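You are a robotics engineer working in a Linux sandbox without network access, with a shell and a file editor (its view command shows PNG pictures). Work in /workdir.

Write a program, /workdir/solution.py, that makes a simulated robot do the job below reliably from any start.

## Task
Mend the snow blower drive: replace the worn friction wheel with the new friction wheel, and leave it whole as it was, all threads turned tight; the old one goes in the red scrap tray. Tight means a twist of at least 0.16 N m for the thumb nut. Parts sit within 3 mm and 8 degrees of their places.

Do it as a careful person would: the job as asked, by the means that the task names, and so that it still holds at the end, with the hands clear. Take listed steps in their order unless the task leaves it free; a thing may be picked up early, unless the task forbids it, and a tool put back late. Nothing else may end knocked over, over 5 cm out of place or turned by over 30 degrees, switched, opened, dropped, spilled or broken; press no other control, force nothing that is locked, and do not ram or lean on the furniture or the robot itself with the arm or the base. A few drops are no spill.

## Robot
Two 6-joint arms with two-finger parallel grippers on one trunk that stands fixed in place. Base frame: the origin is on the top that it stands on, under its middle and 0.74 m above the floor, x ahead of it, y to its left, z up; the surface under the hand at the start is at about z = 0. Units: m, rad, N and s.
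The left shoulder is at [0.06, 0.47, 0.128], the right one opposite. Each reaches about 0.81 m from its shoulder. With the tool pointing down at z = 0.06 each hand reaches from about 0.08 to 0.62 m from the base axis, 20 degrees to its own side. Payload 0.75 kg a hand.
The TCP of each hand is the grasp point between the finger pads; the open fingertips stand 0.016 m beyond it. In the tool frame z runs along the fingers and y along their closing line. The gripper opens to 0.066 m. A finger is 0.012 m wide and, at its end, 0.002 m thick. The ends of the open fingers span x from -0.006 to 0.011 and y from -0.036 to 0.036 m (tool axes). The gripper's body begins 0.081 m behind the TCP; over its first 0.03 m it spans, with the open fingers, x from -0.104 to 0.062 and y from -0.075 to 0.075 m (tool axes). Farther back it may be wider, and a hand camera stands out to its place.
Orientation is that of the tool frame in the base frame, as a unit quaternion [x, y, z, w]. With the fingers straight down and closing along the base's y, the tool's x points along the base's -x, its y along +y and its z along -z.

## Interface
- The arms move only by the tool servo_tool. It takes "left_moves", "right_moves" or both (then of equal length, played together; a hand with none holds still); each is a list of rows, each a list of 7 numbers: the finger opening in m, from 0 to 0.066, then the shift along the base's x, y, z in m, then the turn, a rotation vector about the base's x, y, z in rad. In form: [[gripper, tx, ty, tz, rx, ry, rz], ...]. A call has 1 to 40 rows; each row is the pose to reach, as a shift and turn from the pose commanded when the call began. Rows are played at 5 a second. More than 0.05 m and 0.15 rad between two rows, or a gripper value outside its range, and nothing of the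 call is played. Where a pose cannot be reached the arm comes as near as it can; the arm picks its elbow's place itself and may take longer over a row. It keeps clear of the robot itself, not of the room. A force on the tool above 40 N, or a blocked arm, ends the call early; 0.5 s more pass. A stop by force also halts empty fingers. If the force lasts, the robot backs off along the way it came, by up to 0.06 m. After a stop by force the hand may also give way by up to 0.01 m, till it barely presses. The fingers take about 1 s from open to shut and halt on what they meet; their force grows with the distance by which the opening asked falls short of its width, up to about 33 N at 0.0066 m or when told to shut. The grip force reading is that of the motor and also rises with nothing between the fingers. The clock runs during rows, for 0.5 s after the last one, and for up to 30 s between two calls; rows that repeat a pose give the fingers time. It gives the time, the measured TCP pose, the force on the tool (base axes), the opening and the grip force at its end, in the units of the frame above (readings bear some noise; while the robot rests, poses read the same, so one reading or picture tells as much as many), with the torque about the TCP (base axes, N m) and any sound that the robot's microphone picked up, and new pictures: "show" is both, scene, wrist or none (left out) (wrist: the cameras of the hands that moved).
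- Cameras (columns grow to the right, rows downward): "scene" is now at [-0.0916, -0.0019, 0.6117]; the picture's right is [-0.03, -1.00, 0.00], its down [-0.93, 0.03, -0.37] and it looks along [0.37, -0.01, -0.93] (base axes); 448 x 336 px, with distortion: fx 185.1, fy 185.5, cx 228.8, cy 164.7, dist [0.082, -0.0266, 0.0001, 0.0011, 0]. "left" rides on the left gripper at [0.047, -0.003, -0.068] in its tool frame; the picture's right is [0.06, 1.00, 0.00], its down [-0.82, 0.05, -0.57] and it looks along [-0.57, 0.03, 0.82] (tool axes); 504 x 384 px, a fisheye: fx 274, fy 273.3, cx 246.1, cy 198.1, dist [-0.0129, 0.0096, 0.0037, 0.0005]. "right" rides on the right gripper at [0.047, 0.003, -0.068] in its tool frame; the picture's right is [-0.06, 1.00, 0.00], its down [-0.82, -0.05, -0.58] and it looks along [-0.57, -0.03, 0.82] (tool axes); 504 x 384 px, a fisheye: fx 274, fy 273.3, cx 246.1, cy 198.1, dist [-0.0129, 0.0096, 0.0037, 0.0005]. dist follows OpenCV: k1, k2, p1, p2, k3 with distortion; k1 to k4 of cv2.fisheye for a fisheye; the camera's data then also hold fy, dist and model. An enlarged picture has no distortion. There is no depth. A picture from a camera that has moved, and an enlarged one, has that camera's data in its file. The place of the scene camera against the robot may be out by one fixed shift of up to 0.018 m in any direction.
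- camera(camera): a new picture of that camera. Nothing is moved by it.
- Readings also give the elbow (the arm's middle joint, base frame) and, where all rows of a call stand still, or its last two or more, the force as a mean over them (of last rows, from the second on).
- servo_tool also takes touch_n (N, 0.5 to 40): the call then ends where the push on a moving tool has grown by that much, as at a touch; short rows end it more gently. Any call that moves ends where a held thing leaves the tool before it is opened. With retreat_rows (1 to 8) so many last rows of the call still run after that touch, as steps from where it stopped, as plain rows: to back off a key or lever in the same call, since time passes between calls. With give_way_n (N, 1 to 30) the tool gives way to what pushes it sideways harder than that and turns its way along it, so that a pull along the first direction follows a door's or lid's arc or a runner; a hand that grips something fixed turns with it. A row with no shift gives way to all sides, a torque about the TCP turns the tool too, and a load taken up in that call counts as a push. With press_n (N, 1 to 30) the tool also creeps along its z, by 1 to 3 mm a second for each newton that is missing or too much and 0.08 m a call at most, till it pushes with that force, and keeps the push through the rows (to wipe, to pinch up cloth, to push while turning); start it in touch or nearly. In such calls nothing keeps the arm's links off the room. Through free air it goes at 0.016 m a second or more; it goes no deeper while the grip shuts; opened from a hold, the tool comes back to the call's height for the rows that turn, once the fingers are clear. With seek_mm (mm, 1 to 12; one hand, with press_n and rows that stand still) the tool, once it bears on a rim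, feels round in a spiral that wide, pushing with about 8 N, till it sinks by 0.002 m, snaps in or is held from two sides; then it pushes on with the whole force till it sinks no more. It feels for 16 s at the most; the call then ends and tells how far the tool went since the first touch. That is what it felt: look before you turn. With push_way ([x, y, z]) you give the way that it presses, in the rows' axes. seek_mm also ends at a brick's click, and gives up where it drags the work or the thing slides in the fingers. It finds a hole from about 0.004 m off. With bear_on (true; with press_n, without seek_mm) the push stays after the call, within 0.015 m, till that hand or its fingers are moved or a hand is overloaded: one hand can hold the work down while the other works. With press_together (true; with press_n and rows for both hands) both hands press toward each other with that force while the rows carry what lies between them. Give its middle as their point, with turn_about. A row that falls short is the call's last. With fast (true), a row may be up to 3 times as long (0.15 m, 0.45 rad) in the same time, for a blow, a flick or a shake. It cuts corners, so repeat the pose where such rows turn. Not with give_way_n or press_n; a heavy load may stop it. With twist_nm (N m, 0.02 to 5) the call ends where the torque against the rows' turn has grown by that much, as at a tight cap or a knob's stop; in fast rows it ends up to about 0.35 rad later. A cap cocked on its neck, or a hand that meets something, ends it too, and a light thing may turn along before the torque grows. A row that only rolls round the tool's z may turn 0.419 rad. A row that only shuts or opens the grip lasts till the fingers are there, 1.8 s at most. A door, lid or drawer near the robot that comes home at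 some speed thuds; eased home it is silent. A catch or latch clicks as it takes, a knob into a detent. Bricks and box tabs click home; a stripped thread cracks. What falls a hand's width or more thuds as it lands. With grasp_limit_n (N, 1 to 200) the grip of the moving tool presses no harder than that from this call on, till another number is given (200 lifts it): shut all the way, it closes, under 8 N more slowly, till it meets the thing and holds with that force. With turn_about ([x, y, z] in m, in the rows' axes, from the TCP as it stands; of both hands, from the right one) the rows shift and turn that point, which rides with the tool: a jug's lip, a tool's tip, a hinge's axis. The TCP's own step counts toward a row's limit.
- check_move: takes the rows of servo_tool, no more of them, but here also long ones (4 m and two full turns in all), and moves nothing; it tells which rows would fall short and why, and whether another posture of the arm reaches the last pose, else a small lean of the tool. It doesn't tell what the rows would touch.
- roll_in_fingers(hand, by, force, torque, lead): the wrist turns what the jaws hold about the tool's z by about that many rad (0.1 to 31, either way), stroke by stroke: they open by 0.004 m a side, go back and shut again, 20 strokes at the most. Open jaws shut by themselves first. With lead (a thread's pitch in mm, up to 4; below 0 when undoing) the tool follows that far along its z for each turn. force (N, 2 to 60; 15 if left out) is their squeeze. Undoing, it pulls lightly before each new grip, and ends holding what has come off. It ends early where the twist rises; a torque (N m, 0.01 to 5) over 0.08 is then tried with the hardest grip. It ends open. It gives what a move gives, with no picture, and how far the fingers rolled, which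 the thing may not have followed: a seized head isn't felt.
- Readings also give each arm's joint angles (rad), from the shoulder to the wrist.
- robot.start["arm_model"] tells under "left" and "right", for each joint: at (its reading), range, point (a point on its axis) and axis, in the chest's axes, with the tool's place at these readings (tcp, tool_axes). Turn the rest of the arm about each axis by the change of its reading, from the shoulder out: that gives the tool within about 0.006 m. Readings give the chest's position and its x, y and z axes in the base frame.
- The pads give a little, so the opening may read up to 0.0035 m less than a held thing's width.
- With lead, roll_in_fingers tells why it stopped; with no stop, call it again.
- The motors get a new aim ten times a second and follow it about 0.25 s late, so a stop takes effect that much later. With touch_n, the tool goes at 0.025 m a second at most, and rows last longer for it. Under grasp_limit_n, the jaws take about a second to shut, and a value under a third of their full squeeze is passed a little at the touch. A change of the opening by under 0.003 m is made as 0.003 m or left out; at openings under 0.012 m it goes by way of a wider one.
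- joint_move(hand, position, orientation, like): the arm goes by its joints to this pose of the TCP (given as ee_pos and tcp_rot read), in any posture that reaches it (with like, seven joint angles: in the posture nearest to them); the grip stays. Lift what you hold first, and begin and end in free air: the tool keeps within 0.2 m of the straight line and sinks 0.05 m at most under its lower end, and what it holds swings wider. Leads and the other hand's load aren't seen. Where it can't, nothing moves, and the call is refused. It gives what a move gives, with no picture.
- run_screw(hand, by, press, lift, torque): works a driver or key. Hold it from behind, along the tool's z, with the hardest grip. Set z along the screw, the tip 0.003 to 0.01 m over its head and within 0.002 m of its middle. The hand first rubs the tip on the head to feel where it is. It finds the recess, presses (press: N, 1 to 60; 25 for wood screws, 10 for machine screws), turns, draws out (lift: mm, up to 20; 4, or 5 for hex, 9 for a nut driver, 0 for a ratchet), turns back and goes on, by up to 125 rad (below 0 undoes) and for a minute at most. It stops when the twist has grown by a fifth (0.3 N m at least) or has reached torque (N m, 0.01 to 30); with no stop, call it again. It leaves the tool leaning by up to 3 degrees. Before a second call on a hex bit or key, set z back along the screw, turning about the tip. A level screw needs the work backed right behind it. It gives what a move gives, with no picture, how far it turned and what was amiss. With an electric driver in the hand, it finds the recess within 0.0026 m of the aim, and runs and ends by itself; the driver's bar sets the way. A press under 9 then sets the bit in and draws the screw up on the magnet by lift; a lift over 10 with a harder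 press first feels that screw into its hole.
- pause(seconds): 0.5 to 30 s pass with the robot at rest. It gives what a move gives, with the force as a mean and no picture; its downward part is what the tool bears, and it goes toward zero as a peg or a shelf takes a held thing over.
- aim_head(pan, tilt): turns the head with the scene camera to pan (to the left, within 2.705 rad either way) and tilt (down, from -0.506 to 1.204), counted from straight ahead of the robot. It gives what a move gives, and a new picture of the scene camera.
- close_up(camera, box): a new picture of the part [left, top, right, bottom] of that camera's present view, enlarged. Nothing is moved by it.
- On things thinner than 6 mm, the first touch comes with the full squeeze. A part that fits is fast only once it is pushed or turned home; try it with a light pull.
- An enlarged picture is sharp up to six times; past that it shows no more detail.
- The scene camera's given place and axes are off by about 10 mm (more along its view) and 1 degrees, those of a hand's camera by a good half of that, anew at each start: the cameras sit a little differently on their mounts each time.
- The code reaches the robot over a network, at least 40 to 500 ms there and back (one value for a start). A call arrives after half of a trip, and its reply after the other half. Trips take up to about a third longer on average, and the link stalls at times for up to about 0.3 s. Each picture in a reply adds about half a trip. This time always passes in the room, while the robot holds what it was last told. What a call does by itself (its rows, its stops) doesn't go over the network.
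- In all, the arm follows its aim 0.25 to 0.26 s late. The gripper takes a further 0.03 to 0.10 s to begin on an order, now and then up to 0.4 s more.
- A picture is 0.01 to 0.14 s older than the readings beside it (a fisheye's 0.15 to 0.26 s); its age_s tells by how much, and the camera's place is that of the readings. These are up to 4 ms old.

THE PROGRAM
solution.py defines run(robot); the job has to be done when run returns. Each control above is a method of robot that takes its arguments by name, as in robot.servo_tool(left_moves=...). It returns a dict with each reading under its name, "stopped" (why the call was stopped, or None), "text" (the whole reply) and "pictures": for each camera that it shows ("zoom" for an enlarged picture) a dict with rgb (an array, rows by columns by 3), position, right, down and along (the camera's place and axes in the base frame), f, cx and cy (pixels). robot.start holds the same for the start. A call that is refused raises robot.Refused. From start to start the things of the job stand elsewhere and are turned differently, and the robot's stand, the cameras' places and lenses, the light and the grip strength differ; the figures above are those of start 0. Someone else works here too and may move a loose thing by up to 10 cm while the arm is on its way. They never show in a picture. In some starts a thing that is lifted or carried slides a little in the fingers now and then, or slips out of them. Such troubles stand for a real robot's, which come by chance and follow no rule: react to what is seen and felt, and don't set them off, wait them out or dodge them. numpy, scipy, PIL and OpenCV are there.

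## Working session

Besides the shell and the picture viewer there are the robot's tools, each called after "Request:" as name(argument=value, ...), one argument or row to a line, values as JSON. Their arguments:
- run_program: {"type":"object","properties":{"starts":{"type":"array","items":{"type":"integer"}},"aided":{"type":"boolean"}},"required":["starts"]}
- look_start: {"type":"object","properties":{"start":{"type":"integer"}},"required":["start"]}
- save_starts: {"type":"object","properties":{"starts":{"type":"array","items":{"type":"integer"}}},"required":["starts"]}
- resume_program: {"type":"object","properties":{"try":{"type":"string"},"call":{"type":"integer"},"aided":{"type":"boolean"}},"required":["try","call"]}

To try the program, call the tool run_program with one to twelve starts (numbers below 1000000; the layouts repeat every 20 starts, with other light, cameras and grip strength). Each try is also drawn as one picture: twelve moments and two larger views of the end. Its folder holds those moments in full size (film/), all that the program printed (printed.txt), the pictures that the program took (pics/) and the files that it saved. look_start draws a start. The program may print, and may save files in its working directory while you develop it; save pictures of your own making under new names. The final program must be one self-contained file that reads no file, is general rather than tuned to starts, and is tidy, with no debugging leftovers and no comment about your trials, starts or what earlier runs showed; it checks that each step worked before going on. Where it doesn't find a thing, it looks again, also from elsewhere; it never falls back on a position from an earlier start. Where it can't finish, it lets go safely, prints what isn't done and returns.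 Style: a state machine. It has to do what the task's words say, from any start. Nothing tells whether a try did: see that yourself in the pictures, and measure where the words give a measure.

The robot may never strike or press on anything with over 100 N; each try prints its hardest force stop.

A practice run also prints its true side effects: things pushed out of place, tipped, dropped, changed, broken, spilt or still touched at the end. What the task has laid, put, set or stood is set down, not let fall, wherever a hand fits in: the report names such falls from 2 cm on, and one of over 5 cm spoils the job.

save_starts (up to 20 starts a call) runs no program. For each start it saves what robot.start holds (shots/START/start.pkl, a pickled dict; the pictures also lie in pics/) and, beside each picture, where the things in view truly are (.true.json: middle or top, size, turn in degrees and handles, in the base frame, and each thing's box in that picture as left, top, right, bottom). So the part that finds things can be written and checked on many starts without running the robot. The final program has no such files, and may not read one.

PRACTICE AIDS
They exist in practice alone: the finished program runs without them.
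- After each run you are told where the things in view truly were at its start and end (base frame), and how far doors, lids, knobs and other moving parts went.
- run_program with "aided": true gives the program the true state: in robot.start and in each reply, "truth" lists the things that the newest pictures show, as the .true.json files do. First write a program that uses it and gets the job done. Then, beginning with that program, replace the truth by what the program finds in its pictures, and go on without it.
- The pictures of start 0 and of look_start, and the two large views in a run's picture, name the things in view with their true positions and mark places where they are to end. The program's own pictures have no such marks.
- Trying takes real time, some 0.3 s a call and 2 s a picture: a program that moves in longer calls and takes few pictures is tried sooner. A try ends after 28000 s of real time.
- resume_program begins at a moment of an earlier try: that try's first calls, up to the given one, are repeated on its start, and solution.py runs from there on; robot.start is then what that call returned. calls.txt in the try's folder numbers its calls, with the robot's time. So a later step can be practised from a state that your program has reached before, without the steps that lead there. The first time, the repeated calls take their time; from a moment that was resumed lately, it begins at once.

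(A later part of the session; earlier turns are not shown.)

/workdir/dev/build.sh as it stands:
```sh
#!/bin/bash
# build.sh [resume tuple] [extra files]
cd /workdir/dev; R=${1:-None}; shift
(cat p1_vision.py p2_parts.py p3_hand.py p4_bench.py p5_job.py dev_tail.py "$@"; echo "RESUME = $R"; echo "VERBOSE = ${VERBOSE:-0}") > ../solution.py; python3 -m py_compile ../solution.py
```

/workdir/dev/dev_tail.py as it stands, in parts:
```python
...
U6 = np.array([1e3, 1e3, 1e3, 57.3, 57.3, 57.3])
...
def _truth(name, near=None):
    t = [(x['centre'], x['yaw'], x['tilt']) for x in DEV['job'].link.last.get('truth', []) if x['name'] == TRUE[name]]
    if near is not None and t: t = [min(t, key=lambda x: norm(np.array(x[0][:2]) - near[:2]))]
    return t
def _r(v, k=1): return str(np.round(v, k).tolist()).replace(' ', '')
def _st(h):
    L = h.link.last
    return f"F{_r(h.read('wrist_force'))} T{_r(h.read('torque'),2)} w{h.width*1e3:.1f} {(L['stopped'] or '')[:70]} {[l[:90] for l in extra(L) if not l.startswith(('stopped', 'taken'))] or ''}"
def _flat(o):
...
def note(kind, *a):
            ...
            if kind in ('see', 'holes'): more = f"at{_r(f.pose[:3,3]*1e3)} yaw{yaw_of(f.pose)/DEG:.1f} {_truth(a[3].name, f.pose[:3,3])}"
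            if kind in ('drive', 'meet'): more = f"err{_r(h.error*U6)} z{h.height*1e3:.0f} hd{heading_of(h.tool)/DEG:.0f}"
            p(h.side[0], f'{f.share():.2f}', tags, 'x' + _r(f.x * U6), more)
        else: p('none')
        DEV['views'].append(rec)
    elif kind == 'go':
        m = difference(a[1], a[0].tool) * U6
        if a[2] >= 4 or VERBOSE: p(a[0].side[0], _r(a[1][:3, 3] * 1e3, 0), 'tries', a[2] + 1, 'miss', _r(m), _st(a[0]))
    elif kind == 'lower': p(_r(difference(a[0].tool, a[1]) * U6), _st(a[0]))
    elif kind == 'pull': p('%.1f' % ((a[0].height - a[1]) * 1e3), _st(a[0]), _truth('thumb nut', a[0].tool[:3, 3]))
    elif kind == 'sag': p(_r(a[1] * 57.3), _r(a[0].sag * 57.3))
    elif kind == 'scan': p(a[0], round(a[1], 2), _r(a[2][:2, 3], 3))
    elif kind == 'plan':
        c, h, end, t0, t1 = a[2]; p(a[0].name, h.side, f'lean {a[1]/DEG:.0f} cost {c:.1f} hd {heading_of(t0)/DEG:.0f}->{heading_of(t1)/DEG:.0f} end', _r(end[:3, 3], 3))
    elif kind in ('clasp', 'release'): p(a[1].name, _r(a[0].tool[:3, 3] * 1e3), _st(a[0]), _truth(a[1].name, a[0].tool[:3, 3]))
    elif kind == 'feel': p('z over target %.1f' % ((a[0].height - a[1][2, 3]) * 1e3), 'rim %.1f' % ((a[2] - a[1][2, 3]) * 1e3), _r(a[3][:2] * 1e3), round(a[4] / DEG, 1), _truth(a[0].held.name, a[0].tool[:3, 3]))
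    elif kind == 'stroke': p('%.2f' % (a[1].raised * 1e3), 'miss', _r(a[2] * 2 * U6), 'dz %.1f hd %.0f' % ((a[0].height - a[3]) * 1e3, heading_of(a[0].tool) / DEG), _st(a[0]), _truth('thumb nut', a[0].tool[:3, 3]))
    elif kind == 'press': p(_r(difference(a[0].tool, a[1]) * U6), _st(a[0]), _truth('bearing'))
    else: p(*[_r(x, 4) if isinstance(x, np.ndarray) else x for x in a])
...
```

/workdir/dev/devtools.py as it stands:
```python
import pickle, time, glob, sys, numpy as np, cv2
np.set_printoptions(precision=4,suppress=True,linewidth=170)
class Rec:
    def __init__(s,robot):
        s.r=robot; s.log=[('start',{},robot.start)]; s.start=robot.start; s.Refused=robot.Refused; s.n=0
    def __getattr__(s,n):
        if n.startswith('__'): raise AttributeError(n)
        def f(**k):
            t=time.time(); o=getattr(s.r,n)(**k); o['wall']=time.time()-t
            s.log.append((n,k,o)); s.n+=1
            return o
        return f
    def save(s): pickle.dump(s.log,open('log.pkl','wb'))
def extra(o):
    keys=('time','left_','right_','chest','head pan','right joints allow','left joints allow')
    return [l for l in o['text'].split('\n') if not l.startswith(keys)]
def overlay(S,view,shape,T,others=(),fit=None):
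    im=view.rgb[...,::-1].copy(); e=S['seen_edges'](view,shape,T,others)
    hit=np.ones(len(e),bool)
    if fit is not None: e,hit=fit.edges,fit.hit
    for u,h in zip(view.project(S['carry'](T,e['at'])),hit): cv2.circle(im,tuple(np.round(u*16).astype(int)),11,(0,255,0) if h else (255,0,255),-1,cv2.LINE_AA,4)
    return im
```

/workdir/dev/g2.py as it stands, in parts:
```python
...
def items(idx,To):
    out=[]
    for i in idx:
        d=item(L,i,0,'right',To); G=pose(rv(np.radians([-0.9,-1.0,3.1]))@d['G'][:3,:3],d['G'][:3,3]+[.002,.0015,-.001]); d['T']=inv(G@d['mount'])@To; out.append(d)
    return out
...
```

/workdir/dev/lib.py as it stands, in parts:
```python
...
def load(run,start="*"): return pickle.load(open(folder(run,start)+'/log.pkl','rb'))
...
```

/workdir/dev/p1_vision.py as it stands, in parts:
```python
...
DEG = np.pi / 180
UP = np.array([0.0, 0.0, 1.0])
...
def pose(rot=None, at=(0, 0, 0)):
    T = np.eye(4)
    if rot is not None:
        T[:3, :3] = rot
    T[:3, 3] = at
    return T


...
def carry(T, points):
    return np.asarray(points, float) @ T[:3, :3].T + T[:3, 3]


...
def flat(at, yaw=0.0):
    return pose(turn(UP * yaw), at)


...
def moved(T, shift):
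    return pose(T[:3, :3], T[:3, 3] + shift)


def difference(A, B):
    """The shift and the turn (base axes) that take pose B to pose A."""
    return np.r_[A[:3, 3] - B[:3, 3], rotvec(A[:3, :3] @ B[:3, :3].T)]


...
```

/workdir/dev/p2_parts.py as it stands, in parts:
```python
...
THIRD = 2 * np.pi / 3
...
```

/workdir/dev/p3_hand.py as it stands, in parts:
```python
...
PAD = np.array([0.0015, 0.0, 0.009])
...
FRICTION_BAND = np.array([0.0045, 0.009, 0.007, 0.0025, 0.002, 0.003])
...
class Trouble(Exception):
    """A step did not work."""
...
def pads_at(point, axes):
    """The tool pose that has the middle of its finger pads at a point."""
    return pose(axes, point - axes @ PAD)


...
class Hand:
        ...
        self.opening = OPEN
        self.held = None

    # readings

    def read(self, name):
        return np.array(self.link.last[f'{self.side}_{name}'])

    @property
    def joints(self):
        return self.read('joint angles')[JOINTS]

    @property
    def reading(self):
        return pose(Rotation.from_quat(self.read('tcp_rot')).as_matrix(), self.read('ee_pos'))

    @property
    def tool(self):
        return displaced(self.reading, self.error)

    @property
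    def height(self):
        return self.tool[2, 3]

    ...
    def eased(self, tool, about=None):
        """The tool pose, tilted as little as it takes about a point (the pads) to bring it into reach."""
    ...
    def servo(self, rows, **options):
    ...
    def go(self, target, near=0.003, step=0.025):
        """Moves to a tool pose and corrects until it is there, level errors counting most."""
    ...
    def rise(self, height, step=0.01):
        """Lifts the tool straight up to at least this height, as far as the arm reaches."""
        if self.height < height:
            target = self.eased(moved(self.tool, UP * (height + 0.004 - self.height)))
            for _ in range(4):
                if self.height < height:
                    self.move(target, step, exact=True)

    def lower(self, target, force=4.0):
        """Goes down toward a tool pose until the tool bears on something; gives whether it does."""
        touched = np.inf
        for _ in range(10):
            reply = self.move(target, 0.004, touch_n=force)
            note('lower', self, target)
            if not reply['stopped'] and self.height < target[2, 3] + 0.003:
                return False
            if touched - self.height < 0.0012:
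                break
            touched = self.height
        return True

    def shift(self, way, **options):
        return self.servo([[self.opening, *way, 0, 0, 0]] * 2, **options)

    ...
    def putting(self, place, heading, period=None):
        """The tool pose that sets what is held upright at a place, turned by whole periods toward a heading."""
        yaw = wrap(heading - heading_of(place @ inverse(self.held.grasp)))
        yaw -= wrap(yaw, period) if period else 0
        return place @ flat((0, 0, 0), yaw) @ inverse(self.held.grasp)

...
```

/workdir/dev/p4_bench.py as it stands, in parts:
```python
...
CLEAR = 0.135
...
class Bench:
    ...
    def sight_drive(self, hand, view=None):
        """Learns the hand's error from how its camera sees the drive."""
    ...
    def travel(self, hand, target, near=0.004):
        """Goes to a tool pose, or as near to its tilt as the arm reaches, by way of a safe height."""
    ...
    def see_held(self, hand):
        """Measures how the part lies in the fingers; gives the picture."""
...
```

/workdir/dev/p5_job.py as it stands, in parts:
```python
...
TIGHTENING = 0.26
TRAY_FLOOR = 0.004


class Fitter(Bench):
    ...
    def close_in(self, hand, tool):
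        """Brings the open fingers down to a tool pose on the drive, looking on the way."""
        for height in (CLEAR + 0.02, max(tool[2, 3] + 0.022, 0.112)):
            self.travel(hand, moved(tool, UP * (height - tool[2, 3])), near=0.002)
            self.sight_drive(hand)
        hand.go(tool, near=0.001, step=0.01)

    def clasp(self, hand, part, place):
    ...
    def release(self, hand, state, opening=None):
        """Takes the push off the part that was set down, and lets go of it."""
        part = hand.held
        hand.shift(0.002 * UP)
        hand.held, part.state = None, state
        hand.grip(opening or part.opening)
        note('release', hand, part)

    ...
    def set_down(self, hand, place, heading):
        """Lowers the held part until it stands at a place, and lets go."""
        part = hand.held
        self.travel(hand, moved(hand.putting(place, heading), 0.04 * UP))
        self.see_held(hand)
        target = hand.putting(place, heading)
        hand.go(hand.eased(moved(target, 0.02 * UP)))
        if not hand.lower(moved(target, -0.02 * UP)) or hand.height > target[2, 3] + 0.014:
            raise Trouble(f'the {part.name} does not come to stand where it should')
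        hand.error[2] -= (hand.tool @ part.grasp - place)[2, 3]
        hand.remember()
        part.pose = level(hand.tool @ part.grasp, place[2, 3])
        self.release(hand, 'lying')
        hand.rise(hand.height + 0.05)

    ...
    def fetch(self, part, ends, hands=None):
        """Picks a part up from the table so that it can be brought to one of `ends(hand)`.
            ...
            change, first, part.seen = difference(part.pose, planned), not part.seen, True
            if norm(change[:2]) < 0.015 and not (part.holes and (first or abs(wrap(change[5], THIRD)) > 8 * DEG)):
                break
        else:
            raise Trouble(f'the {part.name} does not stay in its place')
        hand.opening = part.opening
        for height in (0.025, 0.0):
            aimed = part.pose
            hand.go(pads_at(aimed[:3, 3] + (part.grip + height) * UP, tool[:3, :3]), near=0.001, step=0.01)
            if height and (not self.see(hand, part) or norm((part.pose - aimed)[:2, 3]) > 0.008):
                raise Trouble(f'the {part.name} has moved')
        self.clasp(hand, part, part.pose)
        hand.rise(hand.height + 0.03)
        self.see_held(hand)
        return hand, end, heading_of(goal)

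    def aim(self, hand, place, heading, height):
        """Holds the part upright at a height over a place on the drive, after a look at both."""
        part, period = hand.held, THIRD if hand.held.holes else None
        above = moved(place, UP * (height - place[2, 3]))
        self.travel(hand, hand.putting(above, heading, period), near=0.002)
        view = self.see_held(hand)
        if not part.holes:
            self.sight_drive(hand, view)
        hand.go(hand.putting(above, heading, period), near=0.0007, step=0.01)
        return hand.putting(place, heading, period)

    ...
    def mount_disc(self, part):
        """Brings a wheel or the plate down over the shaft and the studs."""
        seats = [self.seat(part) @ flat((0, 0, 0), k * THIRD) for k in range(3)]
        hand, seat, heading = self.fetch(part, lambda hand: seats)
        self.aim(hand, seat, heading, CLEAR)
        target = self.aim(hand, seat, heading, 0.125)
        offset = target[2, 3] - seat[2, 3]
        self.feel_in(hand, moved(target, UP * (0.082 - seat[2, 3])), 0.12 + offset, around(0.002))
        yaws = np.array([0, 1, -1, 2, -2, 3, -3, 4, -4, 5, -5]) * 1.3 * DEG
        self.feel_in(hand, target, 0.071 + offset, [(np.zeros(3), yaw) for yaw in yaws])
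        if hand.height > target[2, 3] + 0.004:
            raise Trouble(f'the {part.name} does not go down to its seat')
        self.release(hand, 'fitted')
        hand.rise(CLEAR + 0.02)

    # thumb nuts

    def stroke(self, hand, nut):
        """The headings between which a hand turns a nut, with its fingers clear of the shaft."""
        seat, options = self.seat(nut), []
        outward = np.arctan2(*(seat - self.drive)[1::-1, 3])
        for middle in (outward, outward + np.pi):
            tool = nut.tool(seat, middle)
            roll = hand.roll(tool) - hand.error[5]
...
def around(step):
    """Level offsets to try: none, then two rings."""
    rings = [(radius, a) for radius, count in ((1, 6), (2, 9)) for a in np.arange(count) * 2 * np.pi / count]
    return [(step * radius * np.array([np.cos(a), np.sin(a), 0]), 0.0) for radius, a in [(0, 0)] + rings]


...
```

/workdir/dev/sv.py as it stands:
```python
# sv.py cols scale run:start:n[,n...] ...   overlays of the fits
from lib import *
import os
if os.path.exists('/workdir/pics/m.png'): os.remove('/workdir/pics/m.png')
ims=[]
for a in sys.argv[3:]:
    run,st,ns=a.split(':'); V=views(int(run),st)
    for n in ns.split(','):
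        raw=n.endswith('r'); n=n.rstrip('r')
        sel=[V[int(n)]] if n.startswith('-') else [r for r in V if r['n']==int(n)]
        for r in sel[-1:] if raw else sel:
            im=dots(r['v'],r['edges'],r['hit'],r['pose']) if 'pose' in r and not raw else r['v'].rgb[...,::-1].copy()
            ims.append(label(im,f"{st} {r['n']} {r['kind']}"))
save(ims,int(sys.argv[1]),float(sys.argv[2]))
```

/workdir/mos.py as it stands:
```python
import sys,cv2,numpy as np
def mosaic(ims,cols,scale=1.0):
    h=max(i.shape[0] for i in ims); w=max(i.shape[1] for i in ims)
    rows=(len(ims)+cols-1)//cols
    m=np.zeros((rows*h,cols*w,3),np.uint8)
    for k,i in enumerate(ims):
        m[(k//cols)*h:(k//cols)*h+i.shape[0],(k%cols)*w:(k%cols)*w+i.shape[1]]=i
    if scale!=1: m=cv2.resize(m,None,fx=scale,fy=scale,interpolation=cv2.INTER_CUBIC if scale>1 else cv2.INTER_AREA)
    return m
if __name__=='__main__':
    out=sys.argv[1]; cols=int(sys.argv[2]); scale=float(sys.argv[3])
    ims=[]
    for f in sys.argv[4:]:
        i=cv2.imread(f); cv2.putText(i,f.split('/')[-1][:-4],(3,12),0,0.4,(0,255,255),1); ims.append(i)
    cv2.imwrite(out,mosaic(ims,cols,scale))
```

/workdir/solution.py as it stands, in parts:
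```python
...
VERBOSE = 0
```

```bash
cd /workdir/dev; python3 - <<'E'
s=open('p3_hand.py').read()
a=s.index("    def lower(self, target, force=4.0):"); b=s.index("    def shift(self, way, **options):")
s=s[:a]+'''    def miss(self, target):
        """The level shift that brings the pads, or the underside of what they hold, over its place at a tool pose."""
        point = self.held.grasp[:3, 3] if self.held else PAD
        return (carry(target, point) - carry(self.tool, point)) * (1, 1, 0)

    def sink(self, target, depth, **options):
        """One step down, steering toward a tool pose. The wrist sticks and jumps in small moves, so it is left
        to run on the way it goes, and the shoulder alone steers sideways."""
        start, miss, friction = self.reading[:3, 3], self.miss(target), self.friction[0]
        sideways = np.cross(UP, start - self.hinges[0])
        swing = miss @ sideways / (sideways @ sideways)
        slack = FRICTION_BAND[0] * (np.sign(swing) - friction) * (abs(swing) > 0.0006)
        steer, count = np.r_[miss + slack * sideways, (swing + slack) * UP], int(np.clip(depth / 0.004 + 1, 3, 39))
        rows = [[self.opening, *steer * min(1, k / 2) - np.r_[UP, 0, 0, 0] * depth * min(1, k / count)]
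                for k in range(1, count + 2)]
        reply = self.servo(rows, **options)
        swung = (self.reading[:3, 3] - start) @ sideways / (sideways @ sideways)
        self.friction[0] = np.clip(friction + (swing + slack - swung) / FRICTION_BAND[0], -1, 1)
        return reply

    def approach(self, target):
        """Comes straight down to a tool pose in steps that grow shorter, without ever backing up."""
        for _ in range(12):
            left = self.height - target[2, 3]
            if left < 0.0015:
                break
            if self.sink(target, max(0.0025, 0.45 * left))['stopped']:
                raise Trouble(f'the {self.side} hand was stopped on its way down')
            note('approach', self, target)

    def lower(self, target, force=4.0):
        """Goes down toward a tool pose until the tool bears on something; gives whether it does."""
        for attempt in range(8):
            before = self.height
            if before < target[2, 3] + 0.002:
                return False
            self.sink(target, max(0.005, before - target[2, 3]), touch_n=force)
            note('lower', self, target)
            if attempt and before - self.height < 0.0012:
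                break
        return True

'''+s[b:]
open('p3_hand.py','w').write(s)

s=open('p5_job.py').read()
s=s.replace('''            self.travel(hand, moved(tool, UP * (height - tool[2, 3])), near=0.002)
            self.sight_drive(hand)
        hand.go(tool, near=0.001, step=0.01)
''','''            self.travel(hand, moved(tool, UP * (height - tool[2, 3])))
            self.sight_drive(hand)
        hand.approach(tool)
''')
s=s.replace('''        hand.go(hand.eased(moved(target, 0.02 * UP)))
        if not''','''        hand.approach(moved(target, 0.02 * UP))
        if not''')
s=s.replace('''            hand.go(pads_at(aimed[:3, 3] + (part.grip + height) * UP, tool[:3, :3]), near=0.001, step=0.01)
''','''            target = pads_at(aimed[:3, 3] + (part.grip + height) * UP, tool[:3, :3])
            hand.go(target) if height else hand.approach(target)
''')
a=s.index("    def aim(self, hand, place, heading, height):"); b=s.index("    # thumb nuts")
s=s[:a]+'''    def hover(self, hand, place, heading, height):
        """The tool pose that has the held part upright over a place, with its underside at a height."""
        return hand.putting(moved(place, UP * (height - place[2, 3])), heading, THIRD if hand.held.holes else None)

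    def take_aim(self, hand):
        """A look at the held part and, unless that hides it, at the drive."""
        view = self.see_held(hand)
        if not hand.held.holes:
            self.sight_drive(hand, view)

    def bring_over(self, hand, place, heading):
        self.travel(hand, self.hover(hand, place, heading, CLEAR))
        self.take_aim(hand)

    def feel_in(self, hand, place, heading, rim, floor, tries):
        """Lowers the held part at a place until its underside gets well past the height `rim`, toward `floor`.
        If it bears on the rim, it is lifted and tried at the next offset."""
        for shift, yaw in tries:
            aimed = moved(place, shift) @ flat((0, 0, 0), yaw)
            hand.go(self.hover(hand, aimed, heading, rim + 0.02))
            hand.approach(self.hover(hand, aimed, heading, rim + 0.012))
            self.take_aim(hand)
            hand.approach(self.hover(hand, aimed, heading, rim + 0.003))
            hand.lower(self.hover(hand, aimed, heading, floor - 0.004))
            note('feel', hand, rim, floor, shift, yaw)
            if hand.underside < (rim + floor) / 2:
                return
            hand.rise(self.hover(hand, aimed, heading, rim + 0.01)[2, 3])
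            self.see_held(hand)
        raise Trouble(f'the {hand.held.name} does not go on')

    def mount_disc(self, part):
        """Brings a wheel or the plate down over the shaft and the studs."""
        seats = [self.seat(part) @ flat((0, 0, 0), k * THIRD) for k in range(3)]
        hand, seat, heading = self.fetch(part, lambda hand: seats)
        self.bring_over(hand, seat, heading)
        if part is self.new:
            self.feel_in(hand, seat, heading, SHAFT_TOP, 0.088, around(0.002))
        yaws = np.array([0, 0, 1, -1, 2, -2, 3, -3]) * 1.2 * DEG
        rim = STUD_TOP if part is self.new else HUB_TOP
        self.feel_in(hand, seat, heading, rim, seat[2, 3], [(np.zeros(3), yaw) for yaw in yaws])
        self.release(hand, 'fitted')
        hand.rise(CLEAR + 0.02)
        self.sight_drive(hand)

'''+s[b:]
s=s.replace('''        self.aim(hand, seat, heading, CLEAR)
        self.aim(hand, seat, heading, 0.088)
        target = self.aim(hand, seat, heading, 0.075)
        self.feel_in(hand, target, target[2, 3] + 0.0065, around(0.0012))
''','''        self.bring_over(hand, seat, heading)
        self.feel_in(hand, seat, heading, STUD_TOP, seat[2, 3], around(0.0012))
''')
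s=s.replace('''        self.aim(hand, seat, heading, CLEAR)
        target = self.aim(hand, seat, heading, 0.124)
        self.feel_in(hand, moved(target, 0.006 * UP), target[2, 3] + 0.0145, around(0.0012))
        hand.servo([[0, 0, 0, 0, 0, 0, 0]] * 15, press_n=25, push_way=[0, 0, -1])
        note('press', hand, target)
''','''        self.bring_over(hand, seat, heading)
        self.feel_in(hand, seat, heading, SHAFT_TOP, 0.111, around(0.0012))
        hand.servo([[0, 0, 0, 0, 0, 0, 0]] * 15, press_n=25, push_way=[0, 0, -1])
        note('press', hand)
''')
s=s.replace("TRAY_FLOOR = 0.004\n","TRAY_FLOOR, STUD_TOP, HUB_TOP, SHAFT_TOP = 0.004, 0.07, 0.074, 0.1195\n")
open('p5_job.py','w').write(s)

s=open('p3_hand.py').read()
s=s.replace('''    @property
    def width(self):''','''    @property
    def underside(self):
        return (self.tool @ self.held.grasp)[2, 3]

    @property
    def width(self):''')
open('p3_hand.py','w').write(s)

s=open('dev_tail.py').read()
s=s.replace("""    elif kind == 'lower': p(_r(difference(a[0].tool, a[1]) * U6), _st(a[0]))""","""    elif kind == 'lower' or kind == 'approach':
        if VERBOSE or kind == 'lower': p(_r(a[0].miss(a[1])[:2] * -1e3), _r(difference(a[0].tool, a[1])[2:] * U6[2:]), 'u%.1f' % (a[0].underside * 1e3) if a[0].held else '', _st(a[0]))""")
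s=s.replace("""p('z over target %.1f' % ((a[0].height - a[1][2, 3]) * 1e3), 'rim %.1f' % ((a[2] - a[1][2, 3]) * 1e3), _r(""","""p('underside %.1f rim %.1f floor %.1f' % (a[0].underside * 1e3, a[1] * 1e3, a[2] * 1e3), _r(""")
s=s.replace("""p(_r(difference(a[0].tool, a[1]) * U6), _st(a[0]), _truth('bearing'))""","""p('u%.1f' % (a[0].underside * 1e3), _st(a[0]), _truth('bearing'))""")
s=s.replace("{(L['stopped'] or '')[:70]}","{(L['stopped'] or '').replace('stopped in ', '').replace('the force on the tool changed by as much as was asked', 'TOUCH').split(';')[0][:70]}")
open('dev_tail.py','w').write(s)
E
VERBOSE=1 ./build.sh "(16,4,422)"
```

```text
(no output)
```

Request:
resume_program(
  try="016_start4",
  call=422,
  aided=true,
)

```text
start 4: the program ran to its end; ended at 1319 s after 172 calls; force stops 0; side effects: none; picture: runs/018_start4/film.png
truly, at the start (base frame, m): new friction wheel middle [0.192, -0.284, 0.012], turned -155.0 degrees; clamp plate middle [0.24, 0.0, 0.061], turned -90.0 degrees; thumb nut middle [0.29, 0.0, 0.073], turned -90.0 degrees; thumb nut middle [0.215, 0.043, 0.073], turned -90.0 degrees; thumb nut middle [0.215, -0.043, 0.073], turned -90.0 degrees; ball bearing middle [0.24, 0.0, 0.111], turned -90.0 degrees; worn friction wheel middle [0.24, 0.0, 0.062], turned -90.0 degrees; scrap top [0.23, 0.27, 0.004], turned -90.0 degrees; leaflet middle [0.463, 0.149, 0.133], turned -88.0 degrees; red scrap tray middle [0.23, 0.27, 0.013], turned -90.0 degrees
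truly, at the end (base frame, m): new friction wheel middle [0.241, 0.0, 0.062], turned -90.0 degrees; clamp plate middle [0.241, 0.0, 0.061], turned -90.0 degrees; thumb nut middle [0.29, 0.0, 0.073], turned -92.0 degrees; thumb nut middle [0.294, 0.486, 0.017], turned -22.0 degrees; thumb nut middle [0.324, -0.227, 0.017], turned -123.0 degrees; ball bearing middle [0.282, -0.164, 0.006], turned -142.0 degrees; worn friction wheel middle [0.231, 0.27, 0.016], turned -120.0 degrees; scrap top [0.23, 0.27, 0.004], turned -90.0 degrees; leaflet middle [0.463, 0.149, 0.133], turned -88.0 degrees; red scrap tray middle [0.23, 0.27, 0.013], turned -90.0 degrees
While trying to screw the thumb nuts on tight: the thumb nut does not become tight.
    594 screw:1310 < screw_nuts:1426 < run:1357 F[2.1,3.2,-0.4] T[-0.05,-0.02,-0.02] w35.5  
Not done: screw the thumb nuts on tight
422:FIT_PLATE 467:SCREW_NUTS 515:SCREW_NUTS 594:GIVE_UP wall 136
```

```bash
cd /workdir/dev; cut -c1-200 ../runs/018_start4/notes.txt | head -150
```

```text
422 state === FIT_PLATE t=888 wall=0
422 plan clamp plate left lean 0 cost 3.4 hd 60->-90 end [0.239,0.0,0.053]
427 go l [400.0,530.0,151.0] tries 1 miss [6.4,1.8,6.2,-0.1,-1.2,0.8] F[-2.5,-0.8,0.2] T[0.01,-0.01,-0.03] w65.6  
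429 go l [400.0,530.0,80.0] tries 2 miss [-0.6,0.2,5.2,0.4,-0.8,-0.5] F[2.1,-0.1,-0.5] T[0.0,-0.01,-0.01] w65.6  
430 see l 0.67 plate:0.67 x[1.6,3.5,0.1,-0.0,-0.3,0.0] at[398.3,529.5,0.1] yaw150.9 [([0.4, 0.531, 0.008], 60.0, 0)]
430 holes l 0.67 hole:1.00 plate:0.67 x[-0.0,-0.0,0.1,0.0,-0.1,-0.0] at[398.3,529.5,0.2] yaw150.9 [([0.4, 0.531, 0.008], 60.0, 0)]
430 plan clamp plate left lean 0 cost 3.4 hd 60->-90 end [0.239,0.0,0.053]
431 go l [399.0,531.0,80.0] tries 1 miss [1.2,-0.6,1.3,-0.0,-0.5,-0.1] F[2.3,1.2,-1.4] T[0.0,-0.02,-0.04] w65.6  
432 see l 0.76 plate:0.76 x[0.2,-0.0,-0.2,0.0,-0.1,0.0] at[398.6,529.3,-0.2] yaw150.9 [([0.4, 0.531, 0.008], 60.0, 0)]
432 holes l 0.76 hole:1.00 plate:0.76 x[-0.0,0.0,0.0,0.0,0.0,0.0] at[398.6,529.3,-0.2] yaw150.9 [([0.4, 0.531, 0.008], 60.0, 0)]
433 go l [399.0,531.0,46.0] tries 1 miss [1.0,0.2,0.1,-0.1,0.1,0.0] F[-0.1,0.3,0.5] T[0.0,-0.03,-0.05] w65.6  
434 see l 0.66 plate:0.66 x[-0.0,-0.0,0.7,0.3,0.4,-0.0] at[398.8,529.4,0.7] yaw150.9 [([0.4, 0.531, 0.008], 60.0, 0)]
434 holes l 0.67 hole:1.00 plate:0.67 x[-0.0,0.0,0.0,0.1,0.0,-0.2] at[398.8,529.3,0.7] yaw150.7 [([0.4, 0.531, 0.008], 60.0, 0)]
435 approach [0.9,-0.5] [13.9,0.7,0.1,-0.0]  F[0.3,-0.3,1.1] T[-0.05,-0.01,-0.03] w65.6  
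436 approach [0.9,-0.1] [7.5,0.7,-0.0,-0.0]  F[1.0,0.3,0.6] T[-0.02,0.03,0.04] w65.6  
437 approach [-0.2,-0.3] [4.1,0.7,0.1,-0.0]  F[0.4,1.0,1.2] T[-0.02,0.04,-0.01] w65.6  
438 approach [-0.3,-0.6] [1.7,0.7,0.1,-0.0]  F[0.6,0.0,1.6] T[-0.02,0.06,0.0] w65.6  
439 approach [0.0,-0.4] [-0.5,0.7,0.1,-0.0]  F[1.3,-0.7,2.2] T[0.01,0.07,0.0] w65.6  
440 clasp clamp plate [399.5,530.5,19.8] F[1.8,0.0,5.9] T[0.17,0.4,0.04] w51.5   [([0.4, 0.531, 0.008], 60.0, 0)]
443 held l 0.79 hole:0.87 plate:0.79 x[0.1,0.2,0.2,-0.1,-0.4,0.3] pad[-0.2,0.2,-0.6] axis[-0.4,-0.1]
450 go l [239.0,-1.0,155.0] tries 1 miss [-1.7,0.9,2.8,-0.0,-0.3,0.3] F[-1.2,4.5,-4.1] T[-0.07,0.02,0.02] w51.5  
451 held l 0.95 hole:0.87 plate:0.95 x[0.1,-0.1,0.1,-0.1,-0.0,0.1] pad[-0.1,0.0,-0.5] axis[-0.3,-0.2]
452 go l [239.0,-1.0,114.0] tries 1 miss [-0.8,1.7,-1.1,0.5,0.6,0.5] F[0.1,-1.6,-2.2] T[0.04,0.02,-0.01] w51.5  
453 approach [0.1,0.7] [2.7,0.0,-0.3,-0.4] u88.7 F[0.9,-1.0,-3.0] T[-0.04,-0.02,-0.03] w51.5  
454 approach [-3.0,-0.8] [2.6,-0.1,-0.3,-0.5] u88.6 F[1.3,-0.3,-2.8] T[0.03,0.02,-0.02] w51.5  
455 approach [-2.6,-1.9] [2.1,-0.5,-0.5,-0.5] u88.1 F[0.5,-0.1,-1.9] T[0.04,0.01,0.0] w51.5  
456 approach [-0.3,0.4] [-3.1,-0.3,-0.5,-0.1] u82.9 F[-0.1,-1.8,-1.6] T[0.06,0.01,0.04] w51.5  
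457 held l 0.98 hole:0.98 plate:0.98 x[0.1,-0.3,-0.1,-0.3,-0.0,-0.5] pad[0.0,-0.2,-0.7] axis[-0.3,-0.6]
458 approach [0.1,-0.5] [5.7,-0.6,-0.9,0.4] u82.7 F[1.2,-1.2,-0.9] T[0.02,0.01,0.0] w51.5  
459 approach [0.3,0.3] [2.9,-0.6,-0.9,0.4] u79.9 F[0.7,-2.1,-2.1] T[0.04,0.02,0.02] w51.5  
460 approach [0.2,0.2] [1.5,-0.6,-0.9,0.4] u78.5 F[0.2,1.0,-2.0] T[-0.06,0.05,0.01] w51.5  
461 approach [-0.4,-0.3] [0.3,-0.6,-1.0,0.3] u77.3 F[-0.9,0.1,-2.1] T[0.03,0.03,0.04] w51.5  
462 lower [-0.2,-0.4] [3.4,-0.6,-0.9,0.2] u52.4 F[0.3,-2.3,0.5] T[0.02,0.17,0.05] w51.5 row 9 (left hand): TOUCH 
463 lower [-0.2,-0.4] [3.4,-0.6,-0.9,0.2] u52.4 F[1.0,0.0,0.2] T[0.02,0.15,0.0] w51.5 row 3 (left hand): TOUCH 
463 feel underside 52.4 rim 74.0 floor 53.0 [0.0,0.0] 0.0 [([0.241, 0.0, 0.061], -90.0, 0)]
465 release clamp plate [238.4,-1.1,72.4] F[0.6,0.0,0.1] T[-0.02,-0.04,0.01] w65.9   [([0.241, 0.0, 0.061], -90.0, 0)]
467 drive l 0.69 plate:0.42 shaft:0.67 stud:0.89 tyre:1.00 x[0.1,-1.1,-2.2,0.4,-0.3,0.0] err[-1.4,1.3,-3.7,0.3,0.0,3.2] z166 hd-89
467 drive l 0.68 plate:0.41 shaft:0.67 stud:0.90 tyre:1.00 x[-0.0,-1.5,-2.2,0.6,-0.3,0.1] err[-1.4,1.3,-3.7,0.3,0.0,3.2] z166 hd-89
467 state === SCREW_NUTS t=964 wall=29
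467 plan thumb nut right lean 0 cost 3.3 hd 60->140 end [0.289,0.001,0.064]
473 go r [356.0,-158.0,151.0] tries 1 miss [-4.1,-0.7,-2.2,-0.7,0.4,-0.4] F[-1.7,-3.2,-1.6] T[-0.03,0.05,-0.04] w65.9  
476 go r [356.0,-158.0,95.0] tries 3 miss [0.2,0.6,2.1,0.5,0.1,0.1] F[2.0,1.3,-1.1] T[0.03,-0.02,0.03] w65.9  
477 see r 1.00 nut:1.00 post:1.00 x[-0.7,-0.3,-1.1,-0.0,-0.0,-0.0] at[356.1,-159.2,-1.1] yaw-168.6 [([0.357, -0.16, 0.017], -171.0, 0)]
478 go r [357.0,-158.0,60.0] tries 1 miss [0.4,-0.5,-2.4,-0.5,0.4,0.0] F[0.2,0.6,0.6] T[-0.07,0.04,0.01] w42.9  
479 see r 0.98 foot:0.08 nut:0.98 post:1.00 x[0.7,0.6,1.4,0.0,-0.1,-0.0] at[355.6,-160.0,1.4] yaw-168.6 [([0.357, -0.16, 0.017], -171.0, 0)]
480 approach [-0.1,0.4] [14.9,0.6,-0.4,-0.0]  F[-0.7,0.4,0.3] T[-0.02,0.04,-0.04] w42.9  
481 approach [-0.6,-0.6] [7.4,0.5,-0.3,-0.0]  F[-0.5,0.3,1.2] T[-0.05,0.01,-0.04] w42.9  
482 approach [0.2,0.2] [4.0,0.5,-0.3,-0.0]  F[-0.2,0.2,1.1] T[-0.04,0.05,0.0] w42.9  
483 approach [-0.0,-0.0] [2.5,0.5,-0.3,-0.0]  F[-0.2,0.9,0.7] T[-0.03,0.0,0.01] w42.9  
484 approach [0.2,-0.4] [-0.1,0.5,-0.3,-0.0]  F[0.9,0.6,1.2] T[-0.06,0.03,-0.02] w42.9  
485 clasp thumb nut [355.1,-160.6,32.7] F[-1.4,-1.6,2.0] T[0.03,0.01,0.01] w25.3   [([0.357, -0.16, 0.017], -171.0, 0)]
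487 held r 1.00 foot:0.75 nut:1.00 x[0.1,-0.1,-0.0,-0.0,0.8,0.0] pad[-2.3,-0.1,-2.3] axis[-0.7,-0.0]
491 go r [289.0,0.0,168.0] tries 1 miss [-1.6,-0.2,0.1,0.2,-0.1,-0.2] F[-1.8,-5.3,-1.5] T[0.07,-0.01,-0.01] w25.3  
492 held r 0.97 foot:0.67 nut:0.97 x[0.1,0.1,-0.6,0.1,-0.0,-0.0] pad[-2.2,0.0,-3.0] axis[-0.6,0.1]
492 drive r 0.77 plate:0.48 stud:0.90 tyre:1.00 x[-0.4,1.0,-1.5,-0.6,-0.2,-0.7] err[-2.7,-1.4,0.3,0.9,2.8,3.4] z168 hd140
493 go r [289.0,1.0,122.0] tries 1 miss [-1.4,-0.8,-2.1,-0.5,-0.1,-0.4] F[-0.2,1.2,0.7] T[-0.06,0.07,0.03] w25.6  
494 approach [0.6,-0.3] [3.3,0.1,0.2,0.3] u85.3 F[0.6,3.1,1.0] T[-0.01,0.04,0.02] w25.6  
495 approach [-0.0,-0.0] [0.8,0.1,0.2,0.3] u82.8 F[1.5,2.5,0.1] T[-0.05,0.02,0.02] w25.6  
496 held r 1.00 foot:0.67 nut:1.00 x[0.0,0.1,0.0,-0.1,0.5,-0.0] pad[-2.2,0.1,-2.9] axis[-1.1,-0.1]
496 drive r 0.82 plate:0.64 stud:0.79 tyre:1.00 x[0.1,-2.1,1.0,0.6,-0.6,-0.1] err[-2.2,-2.4,1.8,1.5,3.0,4.0] z115 hd140
497 approach [-0.5,-0.4] [1.5,-1.2,0.4,0.5] u74.5 F[1.2,3.5,0.7] T[-0.05,0.0,0.02] w25.6  
498 lower [0.2,-0.0] [8.8,-0.8,0.4,0.5] u68.3 F[-1.0,-1.7,-1.0] T[0.01,-0.05,0.03] w25.6 row 5 (right hand): TOUCH 
499 lower [0.5,0.3] [8.8,-0.6,0.3,0.5] u68.3 F[-1.0,-1.9,-0.8] T[0.06,0.0,0.01] w25.3 row 4 (right hand): TOUCH 
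499 feel underside 68.3 rim 70.0 floor 63.5 [0.0,0.0] 0.0 [([0.29, 0.0, 0.085], -90.0, 0)]
501 held r 0.97 foot:0.67 nut:0.97 x[-0.0,0.0,0.1,-0.2,-0.2,0.0] pad[-2.2,0.2,-2.9] axis[-0.9,-0.3]
503 go r [291.0,1.0,122.0] tries 2 miss [-0.3,-1.0,0.2,-0.2,0.0,-0.2] F[2.6,5.1,-0.2] T[0.0,0.0,0.01] w25.3  
504 approach [-0.5,-0.8] [4.1,-0.0,0.0,0.2] u86.1 F[2.6,5.8,0.6] T[-0.04,-0.01,0.02] w25.3  
505 approach [-0.3,-0.1] [4.2,0.3,-0.1,0.1] u86.2 F[2.1,3.4,0.6] T[-0.07,0.0,0.05] w25.3  
506 approach [0.1,-0.1] [2.1,0.3,-0.1,0.1] u84.1 F[2.6,4.8,0.0] T[-0.07,-0.02,0.03] w25.3  
507 approach [-0.2,0.0] [1.4,0.4,-0.1,0.1] u83.4 F[1.5,3.7,-0.2] T[-0.06,0.0,0.03] w25.3  
508 held r 0.97 foot:0.67 nut:0.97 x[-0.0,-0.0,0.0,-0.1,0.1,0.0] pad[-2.2,0.1,-2.8] axis[-1.0,-0.4]
508 drive r 0.78 plate:0.70 stud:0.62 tyre:0.86 x[-0.8,-0.8,0.9,0.5,-0.5,-0.1] err[-2.4,-0.3,0.7,0.9,3.6,4.2] z116 hd140
509 approach [0.6,0.4] [5.5,-0.1,0.3,0.1] u78.6 F[2.0,3.0,-0.3] T[-0.03,0.0,0.02] w25.3  
510 approach [-1.8,-0.2] [-1.5,-0.2,0.3,0.0] u71.6 F[2.6,5.2,0.0] T[-0.03,0.01,-0.01] w25.3  
511 lower [-0.8,0.5] [6.9,0.2,0.2,-0.0] u66.5 F[0.8,0.4,-0.2] T[-0.01,-0.01,0.02] w25.3 row 5 (right hand): TOUCH 
512 lower [-0.3,0.8] [3.7,0.3,0.1,-0.0] u63.3 F[-0.1,0.5,0.8] T[-0.1,0.1,0.0] w25.6 row 4 (right hand): TOUCH 
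513 lower [-0.3,0.8] [3.7,0.4,0.0,-0.0] u63.3 F[0.6,-1.0,0.9] T[-0.1,0.1,0.07] w25.6 row 3 (right hand): TOUCH 
513 feel underside 63.3 rim 70.0 floor 63.5 [1.2,0.0] 0.0 [([0.29, 0.0, 0.08], -91.0, 0)]
515 release thumb nut [290.1,1.1,95.4] F[0.3,0.6,0.4] T[0.04,-0.03,-0.02] w35.5   [([0.29, 0.0, 0.08], -91.0, 0)]
515 state === SCREW_NUTS t=1046 wall=58
517 go r [288.0,2.0,155.0] tries 2 miss [0.8,-3.7,0.3,-0.6,0.1,-0.3] F[1.4,2.4,0.2] T[-0.05,0.01,0.03] w35.5  
518 sag [0.1,0.4,0.0] [-0.3,-1.4,0.0]
519 go r [288.0,-0.0,155.0] tries 1 miss [-0.2,-0.2,4.9,0.3,-0.2,0.2] F[2.1,4.7,0.8] T[-0.02,0.0,-0.01] w35.5  
520 drive r 0.80 nut:0.93 plate:0.85 post:0.93 stud:0.73 tyre:0.68 x[0.0,3.0,-0.3,-0.2,1.0,1.3] err[-1.5,0.4,-0.2,0.4,4.1,4.2] z150 hd-130
521 go r [288.0,-0.0,120.0] tries 1 miss [0.6,0.5,-1.9,-0.4,0.2,-0.2] F[-0.4,-0.2,1.1] T[0.01,-0.02,0.0] w35.5  
522 drive r 0.82 foot:0.08 nut:0.97 plate:0.86 post:1.00 stud:0.73 tyre:0.71 x[0.5,0.0,-0.1,0.0,0.1,0.4] err[-1.6,-2.6,0.1,0.7,3.1,2.9] z122 hd-129
523 approach [0.6,-0.5] [14.6,0.4,-0.2,-0.3]  F[-0.4,0.9,1.6] T[-0.01,0.03,-0.02] w35.5  
524 approach [0.4,-0.6] [7.9,0.2,-0.0,-0.3]  F[0.8,-0.2,1.6] T[-0.02,0.01,0.0] w35.5  
525 approach [-0.9,-0.1] [3.4,0.1,0.1,-0.0]  F[0.4,0.2,1.2] T[-0.03,-0.02,-0.03] w35.5  
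526 approach [-0.2,-0.4] [0.4,-0.3,-0.0,-0.0]  F[-0.6,-0.3,0.4] T[-0.05,0.01,-0.02] w35.5  
527 stroke 7.50 miss [0.2,0.3,-1.4,0.3,0.0,0.0] dz -1.2 hd 132 F[1.1,3.3,8.6] T[-0.35,0.31,0.07] w25.3   [([0.29, 0.0, 0.08], 169.0, 0)]
529 stroke 7.16 miss [-1.3,2.8,2.0,0.4,-0.2,1.0] dz -0.8 hd 131 F[-0.2,1.0,-0.3] T[-0.34,0.28,0.07] w25.3   [([0.29, 0.0, 0.08], 71.0, 0)]
531 stroke 6.81 miss [-0.3,-1.3,3.0,0.1,-0.4,0.9] dz -0.9 hd 132 F[1.3,0.1,1.2] T[0.07,-0.12,0.09] w25.3   [([0.29, 0.0, 0.079], -28.0, 0)]
533 stroke 6.47 miss [-2.5,0.5,4.6,0.3,-0.3,1.1] dz -0.7 hd 132 F[1.4,1.9,-4.5] T[0.22,0.02,0.06] w25.3   [([0.29, 0.0, 0.079], -126.0, 0)]
535 stroke 6.13 miss [-1.2,0.6,6.5,0.6,-0.0,1.2] dz 2.5 hd 132 F[2.5,1.5,-5.2] T[0.19,-0.09,0.09] w25.3   [([0.29, 0.0, 0.079], 136.0, 0)]
537 stroke 5.78 miss [1.4,-0.9,2.5,0.2,0.1,0.6] dz -0.1 hd 131 F[1.9,1.9,-5.5] T[0.18,-0.04,0.08] w25.3   [([0.29, 0.0, 0.078], 37.0, 0)]
539 stroke 5.44 miss [0.6,-0.6,1.0,0.1,-0.0,0.6] dz 0.0 hd 132 F[1.7,2.9,-5.8] T[0.23,-0.14,0.1] w25.3   [([0.29, 0.0, 0.078], -61.0, 0)]
541 stroke 5.09 miss [2.0,0.2,0.5,0.2,-0.3,0.7] dz -0.2 hd 131 F[2.2,4.1,-6.1] T[0.09,0.22,0.11] w25.6   [([0.29, 0.0, 0.078], -160.0, 0)]
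543 stroke 4.75 miss [0.7,-1.7,0.4,-0.1,-0.2,0.6] dz 0.2 hd 132 F[1.2,2.7,-6.4] T[0.33,-0.21,0.09] w25.3   [([0.29, 0.0, 0.077], 102.0, 0)]
545 stroke 4.41 miss [-0.1,0.3,-0.8,-0.1,0.0,0.9] dz 0.1 hd 131 F[1.3,1.7,-3.9] T[0.3,-0.19,0.06] w25.3   [([0.29, 0.0, 0.077], 4.0, 0)]
547 stroke 4.06 miss [0.3,-0.1,-0.9,-0.1,0.2,0.7] dz -0.6 hd 132 F[0.0,1.9,-5.8] T[0.34,-0.23,0.1] w25.6   [([0.29, 0.0, 0.077], -95.0, 0)]
549 stroke 3.72 miss [0.7,0.0,-0.6,-0.2,-0.0,0.7] dz -0.1 hd 131 F[2.5,4.0,-4.1] T[-0.06,0.03,0.05] w25.3   [([0.29, 0.0, 0.076], 167.0, 0)]
551 stroke 3.37 miss [0.8,0.3,-0.9,0.1,-0.3,0.7] dz -0.2 hd 132 F[0.9,2.6,-4.1] T[0.11,-0.15,0.09] w25.0   [([0.29, 0.0, 0.076], 68.0, 0)]
553 stroke 3.03 miss [-1.0,-0.4,-0.3,0.1,0.2,1.2] dz 0.2 hd 131 F[1.2,0.6,-4.8] T[0.3,-0.23,0.09] w25.6   [([0.29, 0.0, 0.076], -31.0, 0)]
555 stroke 2.68 miss [0.4,0.2,-0.7,0.0,0.1,0.7] dz 0.1 hd 132 F[-0.8,1.0,-4.1] T[0.38,-0.05,0.09] w25.3   [([0.29, 0.0, 0.075], -129.0, 0)]
557 stroke 2.34 miss [0.3,0.0,0.1,-0.0,-0.1,0.6] dz 0.0 hd 131 F[1.5,2.7,-5.4] T[0.1,-0.08,0.09] w25.6   [([0.29, 0.0, 0.075], 132.0, 0)]
559 stroke 2.00 miss [0.4,-0.2,-0.7,-0.0,-0.1,0.8] dz -0.1 hd 131 F[1.3,1.3,-5.2] T[0.31,-0.16,0.05] w25.3   [([0.29, 0.0, 0.075], 34.0, 0)]
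561 stroke 1.65 miss [-0.3,-0.1,-0.9,-0.1,0.1,0.3] dz -0.2 hd 131 F[1.8,3.6,-4.3] T[-0.05,0.06,0.06] w25.3   [([0.29, 0.0, 0.074], -65.0, 0)]
563 stroke 1.31 miss [0.2,0.8,-0.7,0.1,-0.0,0.6] dz -0.2 hd 131 F[0.7,1.1,-4.8] T[0.18,0.04,0.08] w25.6   [([0.29, 0.0, 0.074], -164.0, 0)]
565 stroke 0.96 miss [0.4,-0.4,-0.4,-0.0,-0.0,0.4] dz -0.1 hd 132 F[0.7,1.2,-3.1] T[0.27,-0.14,0.06] w25.3   [([0.29, 0.0, 0.074], 98.0, 0)]
567 stroke 0.62 miss [-0.3,-0.1,-0.6,-0.0,-0.1,0.8] dz -0.1 hd 131 F[3.2,6.0,-0.8] T[-0.17,0.29,0.05] w25.6   [([0.29, 0.0, 0.073], -1.0, 0)]
569 stroke 0.27 miss [0.5,-0.4,-1.2,0.0,-0.2,0.6] dz -0.4 hd 132 F[3.1,5.8,1.0] T[-0.02,0.1,0.48] w25.6   [([0.29, 0.0, 0.073], -92.0, 0)]
571 stroke 0.00 miss [-0.4,0.1,-0.6,-0.2,0.1,1.8] dz 1.9 hd 135 F[4.4,6.1,-0.8] T[1.09,0.88,1.82] w25.3   [([0.29, 0.0, 0.073], -92.0, 0)]
573 stroke 0.00 miss [-0.3,0.0,0.3,0.1,-0.1,4.8] dz 2.2 hd 132 F[3.7,9.7,-2.8] T[0.38,0.36,0.76] w25.6   [([0.29, 0.0, 0.073], -92.0, 0)]
575 stroke 0.00 miss [0.5,-0.2,-0.2,-0.3,0.1,2.7] dz 2.2 hd 134 F[6.0,10.7,-8.2] T[0.39,0.96,1.35] w25.3   [([0.29, 0.0, 0.073], -92.0, 0)]
577 stroke 0.00 miss [-0.2,-0.1,-0.2,-0.2,-0.1,3.9] dz 1.4 hd 134 F[5.7,7.0,0.6] T[1.16,1.07,1.99] w25.6   [([0.29, 0.0, 0.073], -92.0, 0)]
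579 stroke 0.00 miss [0.5,0.7,0.3,0.1,-0.2,4.7] dz 2.3 hd 131 F[1.6,6.6,-9.9] T[0.28,0.11,0.6] w25.6   [([0.29, 0.0, 0.073], -92.0, 0)]
581 stroke 0.00 miss [0.2,-0.1,-0.2,-0.4,-0.0,2.1] dz 1.7 hd 135 F[3.6,3.2,-4.1] T[1.18,0.86,1.82] w25.3   [([0.29, 0.0, 0.073], -92.0, 0)]
583 stroke 0.00 miss [-0.0,-0.5,-0.1,-0.1,0.1,4.7] dz 2.0 hd 133 F[4.1,5.7,-4.2] T[0.7,1.03,1.41] w25.6   [([0.29, 0.0, 0.073], -92.0, 0)]
585 stroke 0.00 miss [-0.1,0.0,-0.2,-0.2,-0.3,4.3] dz 2.1 hd 133 F[5.0,9.7,-5.4] T[0.36,0.78,1.16] w25.3   [([0.29, 0.0, 0.073], -92.0, 0)]
587 stroke 0.00 miss [0.2,0.7,0.6,-0.0,-0.1,3.9] dz 2.5 hd 132 F[4.3,8.9,-9.0] T[0.33,0.5,0.83] w25.6   [([0.29, 0.0, 0.073], -92.0, 0)]
589 stroke 0.00 miss [-0.5,-0.4,-0.3,-0.2,0.1,3.0] dz 1.5 hd 134 F[4.4,2.7,-3.1] T[1.36,1.03,1.95] w25.6   [([0.29, 0.0, 0.073], -92.0, 0)]
591 stroke 0.00 miss [-0.5,-0.2,-0.5,-0.4,-0.1,5.0] dz 1.4 hd 133 F[5.9,10.4,-4.1] T[0.45,0.92,1.29] w25.6   [([0.29, 0.0, 0.073], -92.0, 0)]
593 stroke 0.00 miss [-0.2,-0.5,-0.0,-0.4,0.2,3.8] dz 1.4 hd 134 F[4.0,4.1,-0.8] T[1.26,0.89,1.98] w25.6   [([0.29, 0.0, 0.073], -92.0, 0)]
594 trouble the thumb nut does not become tight
594 trouble [('new frict', [0.241, 0.0, 0.062], 0), ('clamp pla', [0.241, 0.0, 0.061], 0), ('thumb nut', [0.29, 0.0, 0.073], 0), ('thumb nut', [0.294, 0.486, 0.017], 0), ('thumb nut', [0.324, -0.227, 
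594 state === GIVE_UP t=1318 wall=136
```

```bash
cd /workdir/dev; python3 - <<'E'
from lib import *
from devtools import extra
L=load(18,'4')
for n in (567,569,571):
    nm,k,o=L[n-422]; print(n,{a:b for a,b in k.items() if 'moves' not in a},len(k['right_moves']),np.round(k['right_moves'][:4],4).tolist(),extra(o),o['time']-L[n-423][2]['time'])
E
python3 sv.py 3 1 18:4:467,496,508,522,457,496r
```

```text
567 {'twist_nm': 0.26} 32 [[0.035, -0.0002, -0.0, -0.0003, -0.0002, -0.0005, 0.0071], [0.0, -0.0002, -0.0, -0.0003, -0.0002, -0.0005, 0.0071], [0.0, -0.0002, -0.0, -0.0003, 0.0032, 0.0003, -0.0527], [0.0, -0.0002, -0.0, -0.0003, 0.0066, 0.0011, -0.1124]] [] 7.5
569 {'twist_nm': 0.26} 32 [[0.035, 0.0002, -0.0002, -0.0006, 0.0002, -0.0013, 0.0048], [0.0, 0.0002, -0.0002, -0.0006, 0.0002, -0.0013, 0.0048], [0.0, 0.0002, -0.0002, -0.0006, 0.0035, -0.0006, -0.0549], [0.0, 0.0002, -0.0002, -0.0006, 0.0068, 0.0001, -0.1147]] [] 7.400000000000091
571 {'twist_nm': 0.26} 32 [[0.035, -0.0002, 0.0001, -0.0003, -0.0018, 0.0008, 0.0157], [0.0, -0.0002, 0.0001, -0.0003, -0.0018, 0.0008, 0.0157], [0.0, -0.0002, 0.0001, -0.0003, 0.0018, 0.0018, -0.0441], [0.0, -0.0002, 0.0001, -0.0003, 0.0053, 0.0027, -0.1038]] [] 7.5
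```

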